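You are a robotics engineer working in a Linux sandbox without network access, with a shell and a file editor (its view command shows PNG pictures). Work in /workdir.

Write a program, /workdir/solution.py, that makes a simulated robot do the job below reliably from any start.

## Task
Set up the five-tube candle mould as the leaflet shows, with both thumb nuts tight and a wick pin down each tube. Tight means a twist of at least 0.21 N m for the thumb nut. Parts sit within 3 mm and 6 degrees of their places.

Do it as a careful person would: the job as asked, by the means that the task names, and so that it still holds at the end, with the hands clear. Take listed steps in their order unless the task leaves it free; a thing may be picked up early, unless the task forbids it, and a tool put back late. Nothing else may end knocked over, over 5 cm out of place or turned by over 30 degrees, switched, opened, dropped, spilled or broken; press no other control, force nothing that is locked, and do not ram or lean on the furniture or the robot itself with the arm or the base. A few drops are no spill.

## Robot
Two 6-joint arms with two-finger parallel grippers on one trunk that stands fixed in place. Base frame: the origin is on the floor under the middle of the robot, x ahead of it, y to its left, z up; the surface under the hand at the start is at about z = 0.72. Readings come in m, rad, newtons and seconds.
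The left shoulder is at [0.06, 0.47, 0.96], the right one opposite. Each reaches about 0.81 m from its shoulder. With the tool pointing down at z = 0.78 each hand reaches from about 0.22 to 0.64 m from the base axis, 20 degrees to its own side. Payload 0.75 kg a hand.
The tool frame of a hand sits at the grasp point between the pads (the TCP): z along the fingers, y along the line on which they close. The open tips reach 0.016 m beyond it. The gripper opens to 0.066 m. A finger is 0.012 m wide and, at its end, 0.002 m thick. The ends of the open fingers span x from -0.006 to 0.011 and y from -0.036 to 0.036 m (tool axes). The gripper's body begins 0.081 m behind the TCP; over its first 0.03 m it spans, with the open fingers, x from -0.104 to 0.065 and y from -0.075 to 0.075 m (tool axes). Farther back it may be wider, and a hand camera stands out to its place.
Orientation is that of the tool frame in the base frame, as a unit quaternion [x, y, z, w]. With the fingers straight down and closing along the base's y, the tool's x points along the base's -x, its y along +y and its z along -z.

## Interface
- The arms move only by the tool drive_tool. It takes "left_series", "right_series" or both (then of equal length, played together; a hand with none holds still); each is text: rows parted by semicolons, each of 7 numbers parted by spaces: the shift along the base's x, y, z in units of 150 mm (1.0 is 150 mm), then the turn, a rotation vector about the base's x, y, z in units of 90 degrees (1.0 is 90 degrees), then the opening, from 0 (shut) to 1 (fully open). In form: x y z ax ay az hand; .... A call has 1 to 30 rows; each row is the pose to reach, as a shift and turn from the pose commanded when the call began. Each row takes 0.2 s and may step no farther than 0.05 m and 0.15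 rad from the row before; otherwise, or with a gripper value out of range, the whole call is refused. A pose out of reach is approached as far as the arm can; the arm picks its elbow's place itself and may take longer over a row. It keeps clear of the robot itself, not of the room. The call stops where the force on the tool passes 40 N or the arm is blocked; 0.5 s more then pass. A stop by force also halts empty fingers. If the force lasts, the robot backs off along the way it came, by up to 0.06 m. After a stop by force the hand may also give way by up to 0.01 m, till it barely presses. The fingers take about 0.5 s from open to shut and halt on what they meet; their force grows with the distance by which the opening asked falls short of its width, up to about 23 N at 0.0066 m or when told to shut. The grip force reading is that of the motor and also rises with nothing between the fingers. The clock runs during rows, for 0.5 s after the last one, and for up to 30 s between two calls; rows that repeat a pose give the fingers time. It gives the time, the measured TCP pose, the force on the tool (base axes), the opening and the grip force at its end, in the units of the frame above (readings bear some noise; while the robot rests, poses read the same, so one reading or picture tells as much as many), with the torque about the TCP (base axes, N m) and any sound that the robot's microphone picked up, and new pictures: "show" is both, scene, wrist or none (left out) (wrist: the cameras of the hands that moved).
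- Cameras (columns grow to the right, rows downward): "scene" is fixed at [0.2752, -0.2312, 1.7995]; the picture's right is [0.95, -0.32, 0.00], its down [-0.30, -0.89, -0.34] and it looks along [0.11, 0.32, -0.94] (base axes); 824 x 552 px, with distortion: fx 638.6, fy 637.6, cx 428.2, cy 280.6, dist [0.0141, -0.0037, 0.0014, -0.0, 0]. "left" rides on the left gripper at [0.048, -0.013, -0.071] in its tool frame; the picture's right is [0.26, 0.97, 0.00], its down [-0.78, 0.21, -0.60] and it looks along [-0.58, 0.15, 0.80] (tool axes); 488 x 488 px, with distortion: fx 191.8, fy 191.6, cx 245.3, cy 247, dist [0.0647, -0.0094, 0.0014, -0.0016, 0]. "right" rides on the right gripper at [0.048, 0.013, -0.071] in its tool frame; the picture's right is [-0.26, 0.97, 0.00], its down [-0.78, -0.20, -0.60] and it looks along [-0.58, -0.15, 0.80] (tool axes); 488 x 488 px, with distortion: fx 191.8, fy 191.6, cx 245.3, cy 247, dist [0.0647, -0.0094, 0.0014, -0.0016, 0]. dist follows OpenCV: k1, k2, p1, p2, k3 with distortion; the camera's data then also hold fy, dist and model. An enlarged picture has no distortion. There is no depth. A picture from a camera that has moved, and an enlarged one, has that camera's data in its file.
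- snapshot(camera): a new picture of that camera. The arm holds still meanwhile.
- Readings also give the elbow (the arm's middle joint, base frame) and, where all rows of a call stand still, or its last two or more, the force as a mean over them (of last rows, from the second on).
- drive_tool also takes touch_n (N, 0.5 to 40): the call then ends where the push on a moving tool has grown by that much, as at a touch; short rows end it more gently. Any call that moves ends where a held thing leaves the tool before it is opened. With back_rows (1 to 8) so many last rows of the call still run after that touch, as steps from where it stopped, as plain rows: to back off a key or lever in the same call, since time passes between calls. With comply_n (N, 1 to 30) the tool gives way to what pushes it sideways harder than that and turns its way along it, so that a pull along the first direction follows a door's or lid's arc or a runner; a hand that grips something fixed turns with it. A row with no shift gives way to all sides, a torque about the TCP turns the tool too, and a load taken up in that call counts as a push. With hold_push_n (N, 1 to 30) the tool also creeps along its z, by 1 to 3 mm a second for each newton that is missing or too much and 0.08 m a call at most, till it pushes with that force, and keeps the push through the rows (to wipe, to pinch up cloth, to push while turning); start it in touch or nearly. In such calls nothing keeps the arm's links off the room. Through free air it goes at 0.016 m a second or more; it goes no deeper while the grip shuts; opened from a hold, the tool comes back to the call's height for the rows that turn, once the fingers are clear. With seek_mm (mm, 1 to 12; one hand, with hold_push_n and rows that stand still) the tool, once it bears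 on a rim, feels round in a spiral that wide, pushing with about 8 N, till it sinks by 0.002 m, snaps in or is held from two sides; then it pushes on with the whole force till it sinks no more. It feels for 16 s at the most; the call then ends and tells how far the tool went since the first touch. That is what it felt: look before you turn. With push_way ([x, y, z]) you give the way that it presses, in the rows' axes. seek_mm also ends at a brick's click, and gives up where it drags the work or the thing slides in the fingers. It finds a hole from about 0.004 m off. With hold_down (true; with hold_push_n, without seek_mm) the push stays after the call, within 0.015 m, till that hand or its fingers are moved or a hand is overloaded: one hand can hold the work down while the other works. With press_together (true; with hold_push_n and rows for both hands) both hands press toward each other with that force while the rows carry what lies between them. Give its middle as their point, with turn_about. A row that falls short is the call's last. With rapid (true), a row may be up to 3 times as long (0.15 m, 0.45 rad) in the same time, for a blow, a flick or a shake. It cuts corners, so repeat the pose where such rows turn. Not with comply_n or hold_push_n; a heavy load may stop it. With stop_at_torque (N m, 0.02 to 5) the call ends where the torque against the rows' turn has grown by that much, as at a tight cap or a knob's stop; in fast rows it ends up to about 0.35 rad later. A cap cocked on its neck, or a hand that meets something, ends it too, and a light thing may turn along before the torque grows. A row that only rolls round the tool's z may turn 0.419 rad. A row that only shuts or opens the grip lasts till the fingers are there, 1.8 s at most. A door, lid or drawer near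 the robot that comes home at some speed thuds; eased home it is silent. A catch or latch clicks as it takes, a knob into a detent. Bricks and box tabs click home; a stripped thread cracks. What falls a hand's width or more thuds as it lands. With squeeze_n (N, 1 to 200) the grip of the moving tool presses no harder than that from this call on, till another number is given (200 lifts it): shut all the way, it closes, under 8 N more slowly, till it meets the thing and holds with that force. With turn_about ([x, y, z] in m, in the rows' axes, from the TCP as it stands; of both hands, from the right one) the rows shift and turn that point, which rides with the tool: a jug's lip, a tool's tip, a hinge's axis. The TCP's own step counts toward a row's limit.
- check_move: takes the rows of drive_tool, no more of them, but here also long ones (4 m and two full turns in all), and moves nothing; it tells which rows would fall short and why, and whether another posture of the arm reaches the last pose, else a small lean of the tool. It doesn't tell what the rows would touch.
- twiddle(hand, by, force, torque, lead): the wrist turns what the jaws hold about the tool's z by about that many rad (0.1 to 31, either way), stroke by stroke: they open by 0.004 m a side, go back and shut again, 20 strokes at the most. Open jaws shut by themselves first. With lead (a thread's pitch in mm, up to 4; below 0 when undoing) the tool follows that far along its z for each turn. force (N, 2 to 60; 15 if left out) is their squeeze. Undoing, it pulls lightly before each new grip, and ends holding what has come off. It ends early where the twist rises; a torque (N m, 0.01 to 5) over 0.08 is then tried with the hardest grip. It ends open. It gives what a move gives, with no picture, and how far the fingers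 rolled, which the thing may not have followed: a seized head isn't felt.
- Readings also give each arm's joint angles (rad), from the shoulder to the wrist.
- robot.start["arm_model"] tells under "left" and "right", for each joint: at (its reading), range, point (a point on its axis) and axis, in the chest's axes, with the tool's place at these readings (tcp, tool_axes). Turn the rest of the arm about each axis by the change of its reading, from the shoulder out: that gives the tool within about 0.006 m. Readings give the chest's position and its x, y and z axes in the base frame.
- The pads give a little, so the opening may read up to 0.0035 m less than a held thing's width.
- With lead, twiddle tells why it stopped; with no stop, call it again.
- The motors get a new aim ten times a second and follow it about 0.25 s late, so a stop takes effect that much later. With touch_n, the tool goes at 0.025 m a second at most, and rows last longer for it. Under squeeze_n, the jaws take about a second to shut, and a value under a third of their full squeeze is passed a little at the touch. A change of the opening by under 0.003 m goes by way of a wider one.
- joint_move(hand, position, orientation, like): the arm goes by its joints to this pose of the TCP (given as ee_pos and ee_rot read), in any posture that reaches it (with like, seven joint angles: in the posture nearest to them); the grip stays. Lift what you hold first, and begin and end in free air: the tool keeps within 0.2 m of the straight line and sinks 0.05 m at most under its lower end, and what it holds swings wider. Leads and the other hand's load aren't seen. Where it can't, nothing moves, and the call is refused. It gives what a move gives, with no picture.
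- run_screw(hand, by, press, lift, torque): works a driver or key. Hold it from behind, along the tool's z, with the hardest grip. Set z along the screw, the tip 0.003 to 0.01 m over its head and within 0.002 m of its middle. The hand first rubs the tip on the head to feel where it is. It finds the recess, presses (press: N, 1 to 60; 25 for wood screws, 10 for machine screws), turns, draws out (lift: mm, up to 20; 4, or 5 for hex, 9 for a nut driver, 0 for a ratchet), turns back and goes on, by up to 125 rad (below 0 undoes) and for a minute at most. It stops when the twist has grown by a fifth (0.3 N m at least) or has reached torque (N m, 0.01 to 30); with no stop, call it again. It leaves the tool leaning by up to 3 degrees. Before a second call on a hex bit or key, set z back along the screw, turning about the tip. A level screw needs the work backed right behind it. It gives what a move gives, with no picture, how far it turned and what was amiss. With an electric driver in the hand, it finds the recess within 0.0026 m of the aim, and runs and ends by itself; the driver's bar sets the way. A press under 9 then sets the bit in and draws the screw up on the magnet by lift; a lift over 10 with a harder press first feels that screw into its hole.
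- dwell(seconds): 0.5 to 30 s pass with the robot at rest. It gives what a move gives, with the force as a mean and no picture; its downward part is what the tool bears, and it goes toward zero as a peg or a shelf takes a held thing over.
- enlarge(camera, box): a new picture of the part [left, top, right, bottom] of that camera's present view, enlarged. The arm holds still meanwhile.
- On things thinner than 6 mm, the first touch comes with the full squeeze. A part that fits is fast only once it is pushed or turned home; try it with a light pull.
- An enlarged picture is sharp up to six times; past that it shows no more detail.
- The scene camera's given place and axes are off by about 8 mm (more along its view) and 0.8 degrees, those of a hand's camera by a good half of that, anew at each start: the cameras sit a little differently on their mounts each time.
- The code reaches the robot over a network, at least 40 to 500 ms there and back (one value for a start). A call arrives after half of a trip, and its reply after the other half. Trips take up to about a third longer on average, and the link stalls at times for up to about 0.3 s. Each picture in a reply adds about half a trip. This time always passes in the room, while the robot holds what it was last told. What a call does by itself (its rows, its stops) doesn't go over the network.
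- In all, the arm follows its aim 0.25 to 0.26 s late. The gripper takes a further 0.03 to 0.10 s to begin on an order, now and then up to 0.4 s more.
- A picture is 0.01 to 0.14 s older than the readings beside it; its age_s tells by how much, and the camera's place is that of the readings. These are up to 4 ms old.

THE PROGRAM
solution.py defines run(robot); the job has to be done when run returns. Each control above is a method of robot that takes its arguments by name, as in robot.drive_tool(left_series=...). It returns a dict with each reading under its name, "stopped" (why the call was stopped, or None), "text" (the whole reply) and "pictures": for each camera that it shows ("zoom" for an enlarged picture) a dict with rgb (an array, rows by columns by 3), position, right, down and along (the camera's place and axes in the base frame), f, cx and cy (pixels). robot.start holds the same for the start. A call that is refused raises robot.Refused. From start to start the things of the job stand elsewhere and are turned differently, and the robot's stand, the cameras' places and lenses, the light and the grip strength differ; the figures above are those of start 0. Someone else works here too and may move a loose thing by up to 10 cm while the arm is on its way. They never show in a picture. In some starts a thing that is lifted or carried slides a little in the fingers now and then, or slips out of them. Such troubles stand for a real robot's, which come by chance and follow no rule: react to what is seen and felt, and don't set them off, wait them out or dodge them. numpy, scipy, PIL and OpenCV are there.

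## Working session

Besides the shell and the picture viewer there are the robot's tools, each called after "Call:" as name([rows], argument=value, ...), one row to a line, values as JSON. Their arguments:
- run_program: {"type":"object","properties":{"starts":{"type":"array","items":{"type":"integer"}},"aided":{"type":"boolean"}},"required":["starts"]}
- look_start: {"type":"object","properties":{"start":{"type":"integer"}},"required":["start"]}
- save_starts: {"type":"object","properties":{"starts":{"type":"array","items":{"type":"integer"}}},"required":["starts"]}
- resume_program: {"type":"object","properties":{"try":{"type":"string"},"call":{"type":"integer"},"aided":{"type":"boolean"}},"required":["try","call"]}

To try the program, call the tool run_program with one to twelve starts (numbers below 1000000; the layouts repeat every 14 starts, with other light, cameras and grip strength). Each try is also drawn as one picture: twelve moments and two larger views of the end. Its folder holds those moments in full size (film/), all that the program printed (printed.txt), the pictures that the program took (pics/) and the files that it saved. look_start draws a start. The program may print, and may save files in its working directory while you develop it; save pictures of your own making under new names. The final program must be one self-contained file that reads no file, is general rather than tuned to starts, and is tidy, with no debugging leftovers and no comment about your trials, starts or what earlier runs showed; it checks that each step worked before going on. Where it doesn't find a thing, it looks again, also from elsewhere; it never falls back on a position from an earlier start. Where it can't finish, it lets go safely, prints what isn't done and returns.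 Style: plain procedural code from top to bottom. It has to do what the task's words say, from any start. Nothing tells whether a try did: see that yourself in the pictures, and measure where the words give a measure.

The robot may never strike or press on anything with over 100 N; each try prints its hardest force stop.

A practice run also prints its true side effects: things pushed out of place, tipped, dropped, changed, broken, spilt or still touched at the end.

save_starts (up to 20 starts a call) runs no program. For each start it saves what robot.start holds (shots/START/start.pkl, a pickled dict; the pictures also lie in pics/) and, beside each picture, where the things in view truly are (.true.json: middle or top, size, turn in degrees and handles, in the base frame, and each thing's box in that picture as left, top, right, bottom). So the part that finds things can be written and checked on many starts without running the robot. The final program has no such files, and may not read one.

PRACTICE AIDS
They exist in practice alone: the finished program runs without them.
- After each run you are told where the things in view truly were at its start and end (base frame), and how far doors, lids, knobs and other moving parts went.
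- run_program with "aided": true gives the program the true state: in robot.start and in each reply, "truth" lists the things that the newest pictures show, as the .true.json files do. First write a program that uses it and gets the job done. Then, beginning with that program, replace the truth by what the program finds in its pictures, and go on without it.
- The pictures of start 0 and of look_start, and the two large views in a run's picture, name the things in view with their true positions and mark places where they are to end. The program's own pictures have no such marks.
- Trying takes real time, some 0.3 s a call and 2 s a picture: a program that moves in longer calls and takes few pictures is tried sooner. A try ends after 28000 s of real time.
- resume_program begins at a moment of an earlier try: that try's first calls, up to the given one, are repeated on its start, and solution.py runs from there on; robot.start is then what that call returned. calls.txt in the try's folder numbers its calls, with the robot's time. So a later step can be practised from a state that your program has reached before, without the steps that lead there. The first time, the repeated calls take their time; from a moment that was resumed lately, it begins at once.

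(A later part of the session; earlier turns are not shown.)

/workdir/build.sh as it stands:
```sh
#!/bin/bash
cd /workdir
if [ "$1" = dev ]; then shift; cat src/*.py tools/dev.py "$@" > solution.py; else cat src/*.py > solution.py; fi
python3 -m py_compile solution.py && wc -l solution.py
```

Call:
run_program(starts=[145,131,140,126], aided=true)

```text
start 145: the program ran to its end; ended at 438 s after 193 calls; force stops 0; side effects: none; picture: runs/045_start145/film.png
truly, at the start (base frame, m): mould base middle [0.335, -0.095, 0.794], turned -69.0 degrees; tip seal middle [0.43, 0.35, 0.735], turned -95.0 degrees; mould tube middle [0.494, 0.143, 0.76], turned 75.0 degrees; wick pin middle [0.512, -0.127, 0.785], turned -90.0 degrees; tip seal middle [0.409, 0.114, 0.735], turned -33.0 degrees; mould tube middle [0.453, 0.207, 0.76], turned 156.0 degrees; wick pin middle [0.512, -0.177, 0.785], turned -90.0 degrees; tip seal middle [0.614, 0.48, 0.735], turned 118.0 degrees; mould tube middle [0.474, 0.027, 0.76], turned -13.0 degrees; wick pin middle [0.512, -0.227, 0.785], turned -90.0 degrees; tip seal middle [0.477, 0.082, 0.735], turned 144.0 degrees; mould tube middle [0.398, 0.521, 0.76], turned 117.0 degrees; wick pin middle [0.562, -0.152, 0.785], turned -90.0 degrees; tip seal middle [0.461, 0.468, 0.735], turned -132.0 degrees; mould tube middle [0.523, 0.293, 0.76], turned 158.0 degrees; wick pin middle [0.562, -0.202, 0.785], turned -90.0 degrees
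truly, at the end (base frame, m): mould base middle [0.335, -0.095, 0.794], turned -69.0 degrees; tip seal middle [0.43, 0.35, 0.735], turned -95.0 degrees; mould tube middle [0.494, 0.143, 0.76], turned 75.0 degrees; wick pin middle [0.512, -0.127, 0.785], turned -90.0 degrees; tip seal middle [0.409, 0.114, 0.735], turned -33.0 degrees; mould tube middle [0.453, 0.207, 0.76], turned 156.0 degrees; wick pin middle [0.512, -0.177, 0.785], turned -90.0 degrees; tip seal middle [0.614, 0.48, 0.735], turned 118.0 degrees; mould tube middle [0.474, 0.027, 0.76], turned -13.0 degrees; wick pin middle [0.512, -0.227, 0.785], turned -90.0 degrees; tip seal middle [0.477, 0.082, 0.735], turned 144.0 degrees; mould tube middle [0.398, 0.521, 0.76], turned 117.0 degrees; wick pin middle [0.562, -0.152, 0.785], turned -90.0 degrees; tip seal middle [0.461, 0.468, 0.735], turned -132.0 degrees; mould tube middle [0.523, 0.293, 0.76], turned 158.0 degrees; wick pin middle [0.562, -0.202, 0.785], turned -90.0 degrees
t 215 trough@[583.  92. 720.]/0 bar@[326. 200. 721.]/0 nut@[ 664. -114.  720.]/0 nut@[ 520. -286.  720.]/0
pushed to trough@[617.  77. 721.]/66
pulled to trough@[580.  96. 721.]/87
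The mould is set up.
real 406 cpu 121 sim 438

start 131: the program ran to its end; ended at 334 s after 155 calls; force stops 0; side effects: none; picture: runs/045_start131/film.png
truly, at the start (base frame, m): mould base middle [0.335, -0.095, 0.794], turned -69.0 degrees; tip seal middle [0.43, 0.35, 0.735], turned -95.0 degrees; mould tube middle [0.494, 0.143, 0.76], turned 75.0 degrees; wick pin middle [0.512, -0.127, 0.785], turned -90.0 degrees; tip seal middle [0.409, 0.114, 0.735], turned -33.0 degrees; mould tube middle [0.453, 0.207, 0.76], turned 156.0 degrees; wick pin middle [0.512, -0.177, 0.785], turned -90.0 degrees; tip seal middle [0.614, 0.48, 0.735], turned 118.0 degrees; mould tube middle [0.474, 0.027, 0.76], turned -13.0 degrees; wick pin middle [0.512, -0.227, 0.785], turned -90.0 degrees; tip seal middle [0.477, 0.082, 0.735], turned 144.0 degrees; mould tube middle [0.398, 0.521, 0.76], turned 117.0 degrees; wick pin middle [0.562, -0.152, 0.785], turned -90.0 degrees; tip seal middle [0.461, 0.468, 0.735], turned -132.0 degrees; mould tube middle [0.523, 0.293, 0.76], turned 158.0 degrees; wick pin middle [0.562, -0.202, 0.785], turned -90.0 degrees
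truly, at the end (base frame, m): mould base middle [0.335, -0.096, 0.794], turned -69.0 degrees; tip seal middle [0.43, 0.35, 0.735], turned -95.0 degrees; mould tube middle [0.494, 0.143, 0.76], turned 75.0 degrees; wick pin middle [0.512, -0.127, 0.785], turned -90.0 degrees; tip seal middle [0.409, 0.114, 0.735], turned -33.0 degrees; mould tube middle [0.453, 0.207, 0.76], turned 156.0 degrees; wick pin middle [0.512, -0.177, 0.785], turned -90.0 degrees; tip seal middle [0.614, 0.48, 0.735], turned 118.0 degrees; mould tube middle [0.474, 0.027, 0.76], turned -13.0 degrees; wick pin middle [0.512, -0.227, 0.785], turned -90.0 degrees; tip seal middle [0.477, 0.082, 0.735], turned 144.0 degrees; mould tube middle [0.398, 0.521, 0.76], turned 117.0 degrees; wick pin middle [0.562, -0.152, 0.785], turned -90.0 degrees; tip seal middle [0.461, 0.468, 0.735], turned -132.0 degrees; mould tube middle [0.523, 0.292, 0.76], turned 158.0 degrees; wick pin middle [0.562, -0.202, 0.785], turned -90.0 degrees
t 206 trough@[583.  92. 720.]/0 bar@[326. 200. 721.]/0 nut@[ 665. -115.  720.]/0 nut@[ 520. -286.  720.]/0
Setback: the left hand does not get to its place
The mould is set up.
real 325 cpu 93 sim 333

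start 140: the program ran to its end; ended at 271 s after 112 calls; force stops 0; side effects: none; picture: runs/045_start140/film.png
truly, at the start (base frame, m): mould base middle [0.51, 0.097, 0.794], turned -89.0 degrees; tip seal middle [0.51, 0.387, 0.735], turned 94.0 degrees; mould tube middle [0.714, 0.343, 0.76], turned -38.0 degrees; wick pin middle [0.524, -0.13, 0.785], turned -73.0 degrees; tip seal middle [0.25, 0.338, 0.735], turned 48.0 degrees; mould tube middle [0.699, 0.148, 0.76], turned 11.0 degrees; wick pin middle [0.539, -0.178, 0.785], turned -73.0 degrees; tip seal middle [0.521, 0.505, 0.735], turned -43.0 degrees; mould tube middle [0.383, 0.104, 0.76], turned 86.0 degrees; wick pin middle [0.554, -0.226, 0.785], turned -73.0 degrees; tip seal middle [0.696, 0.512, 0.735], turned 121.0 degrees; mould tube middle [0.421, 0.162, 0.76], turned -114.0 degrees; wick pin middle [0.579, -0.139, 0.785], turned -73.0 degrees; tip seal middle [0.315, 0.288, 0.735], turned -57.0 degrees; mould tube middle [0.392, 0.255, 0.76], turned 150.0 degrees; wick pin middle [0.594, -0.187, 0.785], turned -73.0 degrees
truly, at the end (base frame, m): mould base middle [0.51, 0.097, 0.794], turned -89.0 degrees; tip seal middle [0.51, 0.387, 0.735], turned 94.0 degrees; mould tube middle [0.714, 0.343, 0.76], turned -38.0 degrees; wick pin middle [0.524, -0.13, 0.785], turned -73.0 degrees; tip seal middle [0.25, 0.338, 0.735], turned 48.0 degrees; mould tube middle [0.699, 0.148, 0.76], turned 11.0 degrees; wick pin middle [0.539, -0.178, 0.785], turned -73.0 degrees; tip seal middle [0.521, 0.505, 0.735], turned -43.0 degrees; mould tube middle [0.383, 0.104, 0.76], turned 86.0 degrees; wick pin middle [0.554, -0.226, 0.785], turned -73.0 degrees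; tip seal middle [0.696, 0.512, 0.735], turned 121.0 degrees; mould tube middle [0.421, 0.162, 0.76], turned -114.0 degrees; wick pin middle [0.579, -0.139, 0.785], turned -73.0 degrees; tip seal middle [0.315, 0.288, 0.735], turned -57.0 degrees; mould tube middle [0.392, 0.255, 0.76], turned 150.0 degrees; wick pin middle [0.594, -0.187, 0.785], turned -73.0 degrees
t 271 trough@[425. 445. 720.]/0 bar@[360. 370. 720.]/0 nut@[ 410. -252.  721.]/0 nut@[356. -88. 722.]/0
forced 36 {cost=inf}
robot)
         ~~~~~~~~~~~~~~~~~~~~~~~~~~~^^^^^^^
  File "solution.py", line 2441, in main
    _run(robot)
    ~~~~^^^^^^^
  File "solution.py", line 2299, in run
    next_step()
    ~~~~~~~~~^^
  File "solution.py", line 2290, in next_step
    fit_one(kind)
    ~~~~~~~^^^^^^
  File "solution.py", line 2435, in fit_one
    take(way['hand'], bar, way['take'])
         ~~~^^^^^^^^
KeyError: 'hand'

real 261 cpu 75 sim 271

start 126: the program ran to its end; ended at 277 s after 114 calls; force stops 0; side effects: none; picture: runs/045_start126/film.png
truly, at the start (base frame, m): mould base middle [0.51, 0.097, 0.794], turned -89.0 degrees; tip seal middle [0.51, 0.387, 0.735], turned 94.0 degrees; mould tube middle [0.714, 0.343, 0.76], turned -38.0 degrees; wick pin middle [0.524, -0.13, 0.785], turned -73.0 degrees; tip seal middle [0.25, 0.338, 0.735], turned 48.0 degrees; mould tube middle [0.699, 0.148, 0.76], turned 11.0 degrees; wick pin middle [0.539, -0.178, 0.785], turned -73.0 degrees; tip seal middle [0.521, 0.505, 0.735], turned -43.0 degrees; mould tube middle [0.383, 0.104, 0.76], turned 86.0 degrees; wick pin middle [0.554, -0.226, 0.785], turned -73.0 degrees; tip seal middle [0.696, 0.512, 0.735], turned 121.0 degrees; mould tube middle [0.421, 0.162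, 0.76], turned -114.0 degrees; wick pin middle [0.579, -0.139, 0.785], turned -73.0 degrees; tip seal middle [0.315, 0.288, 0.735], turned -57.0 degrees; mould tube middle [0.392, 0.255, 0.76], turned 150.0 degrees; wick pin middle [0.594, -0.187, 0.785], turned -73.0 degrees
truly, at the end (base frame, m): mould base middle [0.51, 0.097, 0.794], turned -89.0 degrees; tip seal middle [0.51, 0.387, 0.735], turned 94.0 degrees; mould tube middle [0.714, 0.343, 0.76], turned -38.0 degrees; wick pin middle [0.524, -0.13, 0.785], turned -73.0 degrees; tip seal middle [0.25, 0.338, 0.735], turned 48.0 degrees; mould tube middle [0.699, 0.148, 0.76], turned 11.0 degrees; wick pin middle [0.539, -0.178, 0.785], turned -73.0 degrees; tip seal middle [0.521, 0.505, 0.735], turned -43.0 degrees; mould tube middle [0.383, 0.104, 0.76], turned 86.0 degrees; wick pin middle [0.554, -0.226, 0.785], turned -73.0 degrees; tip seal middle [0.696, 0.512, 0.735], turned 121.0 degrees; mould tube middle [0.421, 0.162, 0.76], turned -114.0 degrees; wick pin middle [0.579, -0.139, 0.785], turned -73.0 degrees; tip seal middle [0.315, 0.288, 0.735], turned -57.0 degrees; mould tube middle [0.392, 0.255, 0.76], turned 150.0 degrees; wick pin middle [0.594, -0.187, 0.785], turned -73.0 degrees
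t 277 trough@[426. 444. 720.]/0 bar@[356. 380. 721.]/0 nut@[ 408. -251.  722.]/0 nut@[355. -87. 722.]/0
forced 36 {cost=inf}
robot)
         ~~~~~~~~~~~~~~~~~~~~~~~~~~~^^^^^^^
  File "solution.py", line 2441, in main
    _run(robot)
    ~~~~^^^^^^^
  File "solution.py", line 2299, in run
    next_step()
    ~~~~~~~~~^^
  File "solution.py", line 2290, in next_step
    fit_one(kind)
    ~~~~~~~^^^^^^
  File "solution.py", line 2435, in fit_one
    take(way['hand'], bar, way['take'])
         ~~~^^^^^^^^
KeyError: 'hand'

real 260 cpu 75 sim 277
```

```bash
cd /workdir && grep -n -A32 '>pull_in' runs/045_start131/log.txt | cut -c1-190 | head -50; ./build.sh; python3 -m pyflakes solution.py 2>&1 | head; grep -n '#' solution.py | head -40; grep -n 'print\|open(\|pickle\|truth' solution.py; diff v/solution_036.py solution.py | grep -c '^[<>]'
```

```text
103:  83  205.7 >pull_in trough@[583.  92. 720.]
104-  83  205.7   >park right
105-  84  212.5     . dr l [314.7 179.1 915. ] e [-0.1  1.5 -1.1] [ 0.3 -0.3 -0. ] F [-0.  1. -4.] Mz 0.0 g 25.6 f 0 
106-  85  216.4     . dr l [558.6 179.4 912.3] e [-0.9  0.9 -1.2] [ 0.2  0.2 -0.4] F [-10.   4.  -0.] Mz 0.07 g 18.4 f 0 
107-  86  218.5     . dr l [555.4 179.  798.4] e [2.  0.3 3.1] [-0.5 -0.2  0.3] F [ 2. -0.  4.] Mz 0.03 g 18.4 f 0 
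108-  87  218.5     fit f034 score 0.75 n 216 d [-1.  -0.5  0.9 -0.1  0.1  0.1]
109-  88  220.4     . dr l [553.  177.5 767.2] e [-0.7 -0.2 -0.9] [0.1 0.2 0.1] F [-6.  4.  4.] Mz 0.09 g 18.4 f 0 
110-  89  220.4     fit f035 score 0.77 n 166 d [-0.3 -0.1  0.5 -0.1 -0.  -0. ]
111-  89  220.4   >line_up left [559.8 177.2 747.4]/26 ([ 3.  0. 10.]) 0 1.50 [-0.28  0.01  0.96]
112-  90  222.3       . dr l [555.3 177.3 755.8] e [-1.7 -0.  -1.2] [ 0.2 -0.1 -0.1] F [-10.   3.   4.] Mz 0.0 g 18.4 f 0 
113-  91  223.4       . dr l [561.4 177.2 755.1] e [ 3. -0.  3.] [ 0.1 -0.5 -0.1] F [-9.  4.  6.] Mz 0.12 g 18.4 f 0 
114-  92  224.8       . dr l [564.8 178.6 755.2] e [4.7 1.4 6.2] [-0.1 -1.1 -0.2] F [-7.  4. 10.] Mz 0.01 g 18.4 f 0 
115-  93  226.3       . dr l [565.3 178.4 756.3] e [4.7 0.9 7. ] [-0.3 -0.8 -0.1] F [-3.  3. 15.] Mz -0.06 g 18.4 f 0 
116-  93  226.3 PRINT Setback: the left hand does not get to its place
117-  93  226.3 >survey
118-  93  226.3   >park left
119-  94  228.8       . dr l [555.1 180.4 895.1] e [-10.2   2.  -18.5] [0.2 2.5 0.5] F [-0.  1. -5.] Mz -0.05 g 18.4 f 0 
120-  95  229.7       . dr l [565.4 178.1 914.6] e [ 0.2 -0.3  1. ] [ 0.2 -0.1 -0.2] F [-0.  1. -5.] Mz -0.01 g 18.4 f 0 
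121-  96  236.5       . dr l [  73.   176.7 1003. ] e [ 13.  -23.3   3. ] [-1.2  1.2  9.8] F [ 1. -7.  2.] Mz 0.11 g 18.4 f 0 
122-  97  237.8       . dr l [  58.6  195.  1003.6] e [-1.4 -5.   3.6] [0.1 0.  0.5] F [-1. -7.  2.] Mz 0.15 g 18.4 f 0 
123-  97  237.8   >park right
124- 105  237.8   >find_mould {}
125- 105  237.8   STOCK gone new missing []
126- 105  237.8   SET ba0.68/524
127- 105  237.8 STEP trough
128- 105  237.8 >plan_halt trough@[583.  92. 721.] [337.3 -92.9 822.3]/0
129- 105  237.8 <plan_halt {cost=17.79 hand=left spot=[310.  310.  719.6]/0}
130- 105  237.8 >take left trough@[583.  92. 721.] [583.9 133.7 742.9]/28
131- 105  237.8   >park right
132- 106  261.1     . dr l [582.2 135.4 909.8] e [-1.7  1.7 -3.2] [ 0.4 -0.2 -0.4] F [-18.   7.  -1.] Mz 0.12 g 61.4 f 0 
133- 107  263.2     . dr l [585.8 133.6 796.1] e [ 2.  -0.1  3.2] [-0.2 -0.2  0. ] F [ 2. -1.  3.] Mz 0.04 g 61.4 f 0 
134- 108  263.2     fit f036 score 0.66 n 306 d [-0.8 -0.7  0.7  0.1  0.1  0. ]
135- 109  265.1     . dr l [583.  132.7 762.7] e [-1.4 -0.2 -2.8] [0.3 0.5 0.1] F [-16.   8.   3.] Mz 0.05 g 61.4 f 0 
2314 solution.py
python3.13: No module named pyflakes
22:LEAFLET_X = 660.0        # the leaflet leans at the far side of the table, from here on
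23:STAND_EDGE = (192, 846)  # x and z of the front edge of the robot's own stand, with a margin
26:WORLD = {}   # the robot, its last readings, the table height, the scene camera's correction
27:ARM = {}     # for each hand: link lengths, calibration, what it was last told, what it holds
28:THINGS = []  # what is on the table: dicts with kind, pose and, once set in, slot
35:# ---------------------------------------------------------------- poses
93:# ---------------------------------------------------------------- kinematics
142:# ---------------------------------------------------------------- shapes of the parts
143:# A shape has edges (rows of point and direction), round walls, whose outline depends on the
144:# viewpoint, and convex solids that hide what lies behind them. Its origin is under its middle.
283:# ---------------------------------------------------------------- fitting shapes to pictures
284:# A picture is a dict with rgb, f, centre, pose (of the camera) and screens (what of the robot is in view).
337:    if lean_of(T) > 1 and form["solids"]:  # seen edge-on, a ring's many points would outvote the rest
450:# ---------------------------------------------------------------- readings and pictures
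598:# ---------------------------------------------------------------- moving
599:# The joints sag under the arm's weight and stick within a band about their command. Each arm keeps
600:# "aim", the motor angles it should now have, and "slack", the side of that band each joint is on.
825:# ---------------------------------------------------------------- finding things on the table
829:# Range of hue (degrees) and of saturation by which a kind of thing is known.
834:# The ways a thing can rest, upright first: its pose over a point of the table, the height of its clearest edges
835:# and, where it has fallen over, its holds: how far along, how high, and with the fingers turned how far from crosswise.
1207:# ---------------------------------------------------------------- calibrating on the mould base
1208:# The unknowns are the base's place and turn, and for each arm six joint offsets and the camera's seat.
1317:# ---------------------------------------------------------------- planning how to take and set a part
1318:# For each part: where along the base it goes and at what height, how far it slides into its seat and how
1319:# well it must be lined up for that, its width between the fingers, and the height at which the pads take it.
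1644:# ---------------------------------------------------------------- taking and setting parts
2168:# ---------------------------------------------------------------- the job
1465:        footprint = np.zeros((61, 61), "u1")
1467:        cv2.fillConvexPoly(footprint, cv2.convexHull(cells), 1)
1468:        to_low, to_tall = cv2.erode(low, footprint), cv2.erode(tall, footprint)
2301:            print("Setback:", trouble)
2313:                print("Setback:", trouble)
2314:    print("Not done; still to be fitted: " + ", ".join(parts_to_fit()) if parts_to_fit() else "The mould is set up.")
115
```

```bash
cd /workdir && diff v/solution_036.py v/solution_047_pre.py; head -30 v/solution_047_pre.py
```

```text
147a148
> RACK_HOLES = [(28 * i, 28 * (-1) ** (i + 1), 20) for i in range(-2, 3)]
239c240
<         [ring(28 * i, 20, 13.4, 32, 28 * (-1) ** (i + 1)) for i in range(-2, 3)]
---
>         [ring(x, z, 13.4, 32, y) for x, y, z in RACK_HOLES]
497c498
<                  lost=[], setbacks=0, random=np.random.default_rng(0))
---
>                  lost=[], refuted=[], setbacks=0, random=np.random.default_rng(0))
970a972,978
> def refute(thing):
>     """Give up a thing that a close look does not show."""
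>     forget(thing)
>     WORLD["refuted"].append(thing)
>     raise Trouble("the %s is not where it was" % thing["kind"])
> 
> 
995c1003
<     """Whether a thing at this pose would reach into the table or a known thing, be a drawing, or a pin on its tip."""
---
>     """Whether a thing at this pose would reach into the table or a known thing, be a drawing or a hole, or a pin on its tip."""
1001a1010,1011
>     if kind == "nut" and any(norm(apply(t["pose"], RACK_HOLES)[:, :2] - [x, y], axis=1).min() < 12 for t in of_kind("rack")):
>         return True
1090a1101,1106
> def same_place(thing, others):
>     """How many of the others are of a thing's kind and at its place."""
>     kind = thing["kind"]
>     return sum(norm(middle_of(kind, thing["pose"]) - middle_of(kind, t["pose"])) <= 20 for t in others if t["kind"] == kind)
> 
> 
1094a1111
>     A place that has misled twice is passed over till the whole table has been searched.
1110,1111c1127,1128
<                 apart = [norm(middle_of(kind, hit["pose"]) - middle_of(kind, t["pose"])) for t in of_kind(kind)]
<                 if hit["score"] > least_score(hit) and len(apart) < count and min(apart, default=99) > 20:
---
>                 new = not same_place(hit, THINGS) and same_place(hit, WORLD["refuted"]) < 2
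>                 if new and hit["score"] > least_score(hit) and len(of_kind(kind)) < count:
1186a1204
>     WORLD["refuted"] = [t for t in WORLD["refuted"] if t["kind"] not in missing()]
1313c1331
< TAKE_ROOM, LEAVE_ROOM, NEAR_HOME = 14, 7, 3.2
---
> TAKE_ROOM, LEAVE_ROOM, ASTRIDE, NEAR_HOME = 14, 7, 18, 3.2
1518a1537,1559
> def plan_pull(trough):
>     """The hand, its tool pose with the fingers astride a wall of the trough, and a pull across free table."""
>     things, best, room = besides(trough), (np.inf,), ASTRIDE - PARTS["trough"]["width"]
>     crowd = np.vstack([points_of(t["kind"], t["pose"]) for t in things])
>     x, roll, tilt, spin = np.array([(x, roll, tilt, spin) for x in range(-80, 81, 20) for roll in range(8, 41, 8)
>                                     for tilt in range(-35, 36, 7) for spin in (0, 180)], float).T
>     hooks = shift(x, -23.5, 19.5 - roll / 7 + np.abs(tilt) / 25) @ turn("x", roll * DEG) @ turn("y", tilt * DEG)
>     hooks = hooks @ turn("z", spin * DEG) @ DOWN @ shift(*-PAD)
>     for side in upright(trough["pose"]) @ spins("trough"):
>         along, across, _ = apply(inv(side), crowd).T
>         free = (-across[(np.abs(along) < 150) & (across < 0)]).min(initial=125) - 45
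>         for length in np.arange(free, 14, -15):
>             pull = shift(*-length * side[:3, 1])
>             for hand in HANDS if (pull @ side)[0, 3] < max(side[0, 3], LEAFLET_X - 60) else ():
>                 costs = np.maximum(*(pose_costs(hand, T @ hooks, "trough", None, room, things) for T in (side, pull @ side)))
>                 costs += (x / 30) ** 2 + roll / 8 + (tilt / 20) ** 2 - length / 4
>                 if costs.min() < best[0]:
>                     best = (costs.min(), hand, side @ hooks[costs.argmin()], pull)
>     if len(best) == 1:
>         raise Trouble("no hand gets at the trough")
>     return best[1:]
> 
> 
1615,1616c1656
<         forget(thing)
<         raise Trouble("the %s is not where it was" % thing["kind"])
---
>         refute(thing)
1683c1723,1724
< def seize(hand, thing, tool, squeeze=200):
---
> def reach_for(hand, tool, gap):
>     """Bring an empty hand high over a tool pose, with the fingers so far open and the other hand out of the way."""
1686c1727
<     ARM[hand]["gap"] = PARTS[thing["kind"]]["width"] + TAKE_ROOM
---
>     ARM[hand]["gap"] = gap
1687a1729,1732
> 
> 
> def seize(hand, thing, tool, squeeze=200):
>     reach_for(hand, tool, PARTS[thing["kind"]]["width"] + TAKE_ROOM)
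1717c1762,1763
<     planned = leave_pose(hand, target)
---
>     thing = ARM[hand]["held"]
>     planned, before = leave_pose(hand, target), thing["in_hand"]
1719c1765
<         raise Trouble("the %s hand can't set the %s down there" % (hand, ARM[hand]["held"]["kind"]))
---
>         raise Trouble("the %s hand can't set the %s down there" % (hand, thing["kind"]))
1721a1768,1769
>     if lean_of(inv(before) @ thing["in_hand"]) > 20 * DEG and leave_pose(hand, target) is None:
>         raise Trouble("the %s has turned in the fingers" % thing["kind"])
1768c1816,1819
<     """Empty the hand: a pin goes back into its hole, another part onto free table, and what can't stand to where it lay."""
---
>     """Empty the hand: a pin goes back into its hole, another part onto free table, and a fallen one to where it lay.
> 
>     A part that has turned in the fingers is laid on its side if it can't be stood up.
>     """
1771,1773c1822,1827
<         for spot in () if thing["rest"] else free_spots(thing, {hand, nearest_hand(base_pose())}, 20) + [thing["home"]]:
<             if leave_pose(hand, spot) is not None:
<                 return set_down(hand, spot)
---
>         spots = [] if thing["rest"] else free_spots(thing, {hand, nearest_hand(base_pose())}, 20) + [thing["home"]]
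>         for way, (rest, _, _) in enumerate(RESTS[thing["kind"]]):
>             for pose in (spot @ spin @ rest for spot in spots for spin in turn("z", np.arange(1 + bool(way)) * np.pi)):
>                 if leave_pose(hand, shift(z=5 * bool(way)) @ pose) is not None:
>                     set_down(hand, shift(z=5 * bool(way)) @ pose)
>                     return thing.update(rest=way, pose=pose) if way else None
1775c1829,1830
<         return lay_down(hand, thing["taken_at"])
---
>         lay_down(hand, thing["taken_at"])
>         return forget(thing) if spots else None
1972a2028,2043
> def pull_in(trough):
>     """Draw a trough that no hand can lift over the table, with a finger hooked behind its wall."""
>     hand, tool, pull = plan_pull(trough)
>     hook, way = inv(trough["pose"]) @ tool, way_out(tool)
>     reach_for(hand, tool, ASTRIDE)
>     for above, across in ((28, 4), (0, 1.5)):
>         go(hand, shift(*22 * way + above * UP) @ tool)
>         tool = resight(hand, trough, rest_doubt(trough, across, 1))["pose"] @ hook
>     line_up(hand, tool, [PAD], 0, 1.5, way)
>     for part in (0.25, 0.5, 0.75, 1):
>         go(hand, shift(*part * pull[:3, 3]) @ tool, 5)
>     go(hand, shift(*25 * way) @ pull @ tool, 8)
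>     trough["pose"] = pull @ trough["pose"]
>     survey()
> 
> 
1997,1998c2068
<         forget(thing)
<         raise Trouble("the %s is not where it was" % kind)
---
>         refute(thing)
2146,2148c2216,2219
<     if thing["kind"] == "nut" and plan("nut", thing["pose"], thing["pose"], besides(thing))["cost"] == np.inf:
<         return drag_out(thing)
<     raise Trouble("no hand can bring the %s to its place" % thing["kind"])
---
>     kind = thing["kind"]
>     if kind in ("nut", "trough") and plan(kind, thing["pose"], thing["pose"], besides(thing))["cost"] == np.inf:
>         return drag_out(thing) if kind == "nut" else pull_in(thing)
>     raise Trouble("no hand can bring the %s to its place" % kind)
"""Set up the five-tube candle mould: seals, tubes, trough, wick bar, thumb nuts, wick pins.

The program calibrates both arms and all cameras on the mould base, finds each part by fitting
its edges to the pictures, and sets it in under the eye of the hand's camera.
Lengths are in mm, angles in rad, and poses are 4 x 4 matrices in the robot's base frame.
"""
from contextlib import suppress

import cv2
import numpy as np
from numpy.linalg import inv, norm
from scipy.ndimage import maximum_filter
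from scipy.optimize import least_squares
from scipy.spatial import ConvexHull
from scipy.spatial.transform import Rotation

DEG = np.pi / 180
HANDS = ("left", "right")
SIDE = {"left": -1, "right": 1}
FULL_GAP, EMPTY_GAP = 66.0, 1.0
CLEAR_HEIGHT = 175.0
LEAFLET_X = 660.0        # the leaflet leans at the far side of the table, from here on
STAND_EDGE = (192, 846)  # x and z of the front edge of the robot's own stand, with a margin
UP = np.array([0.0, 0.0, 1.0])

WORLD = {}   # the robot, its last readings, the table height, the scene camera's correction
ARM = {}     # for each hand: link lengths, calibration, what it was last told, what it holds
THINGS = []  # what is on the table: dicts with kind, pose and, once set in, slot
```

```bash
cd /workdir && ./build.sh && cmp solution.py v/solution_047_pre.py && cp solution.py v/solution_046.py && rm v/solution_047_pre.py && cp -r src v/src_046
```

```text
2314 solution.py
```

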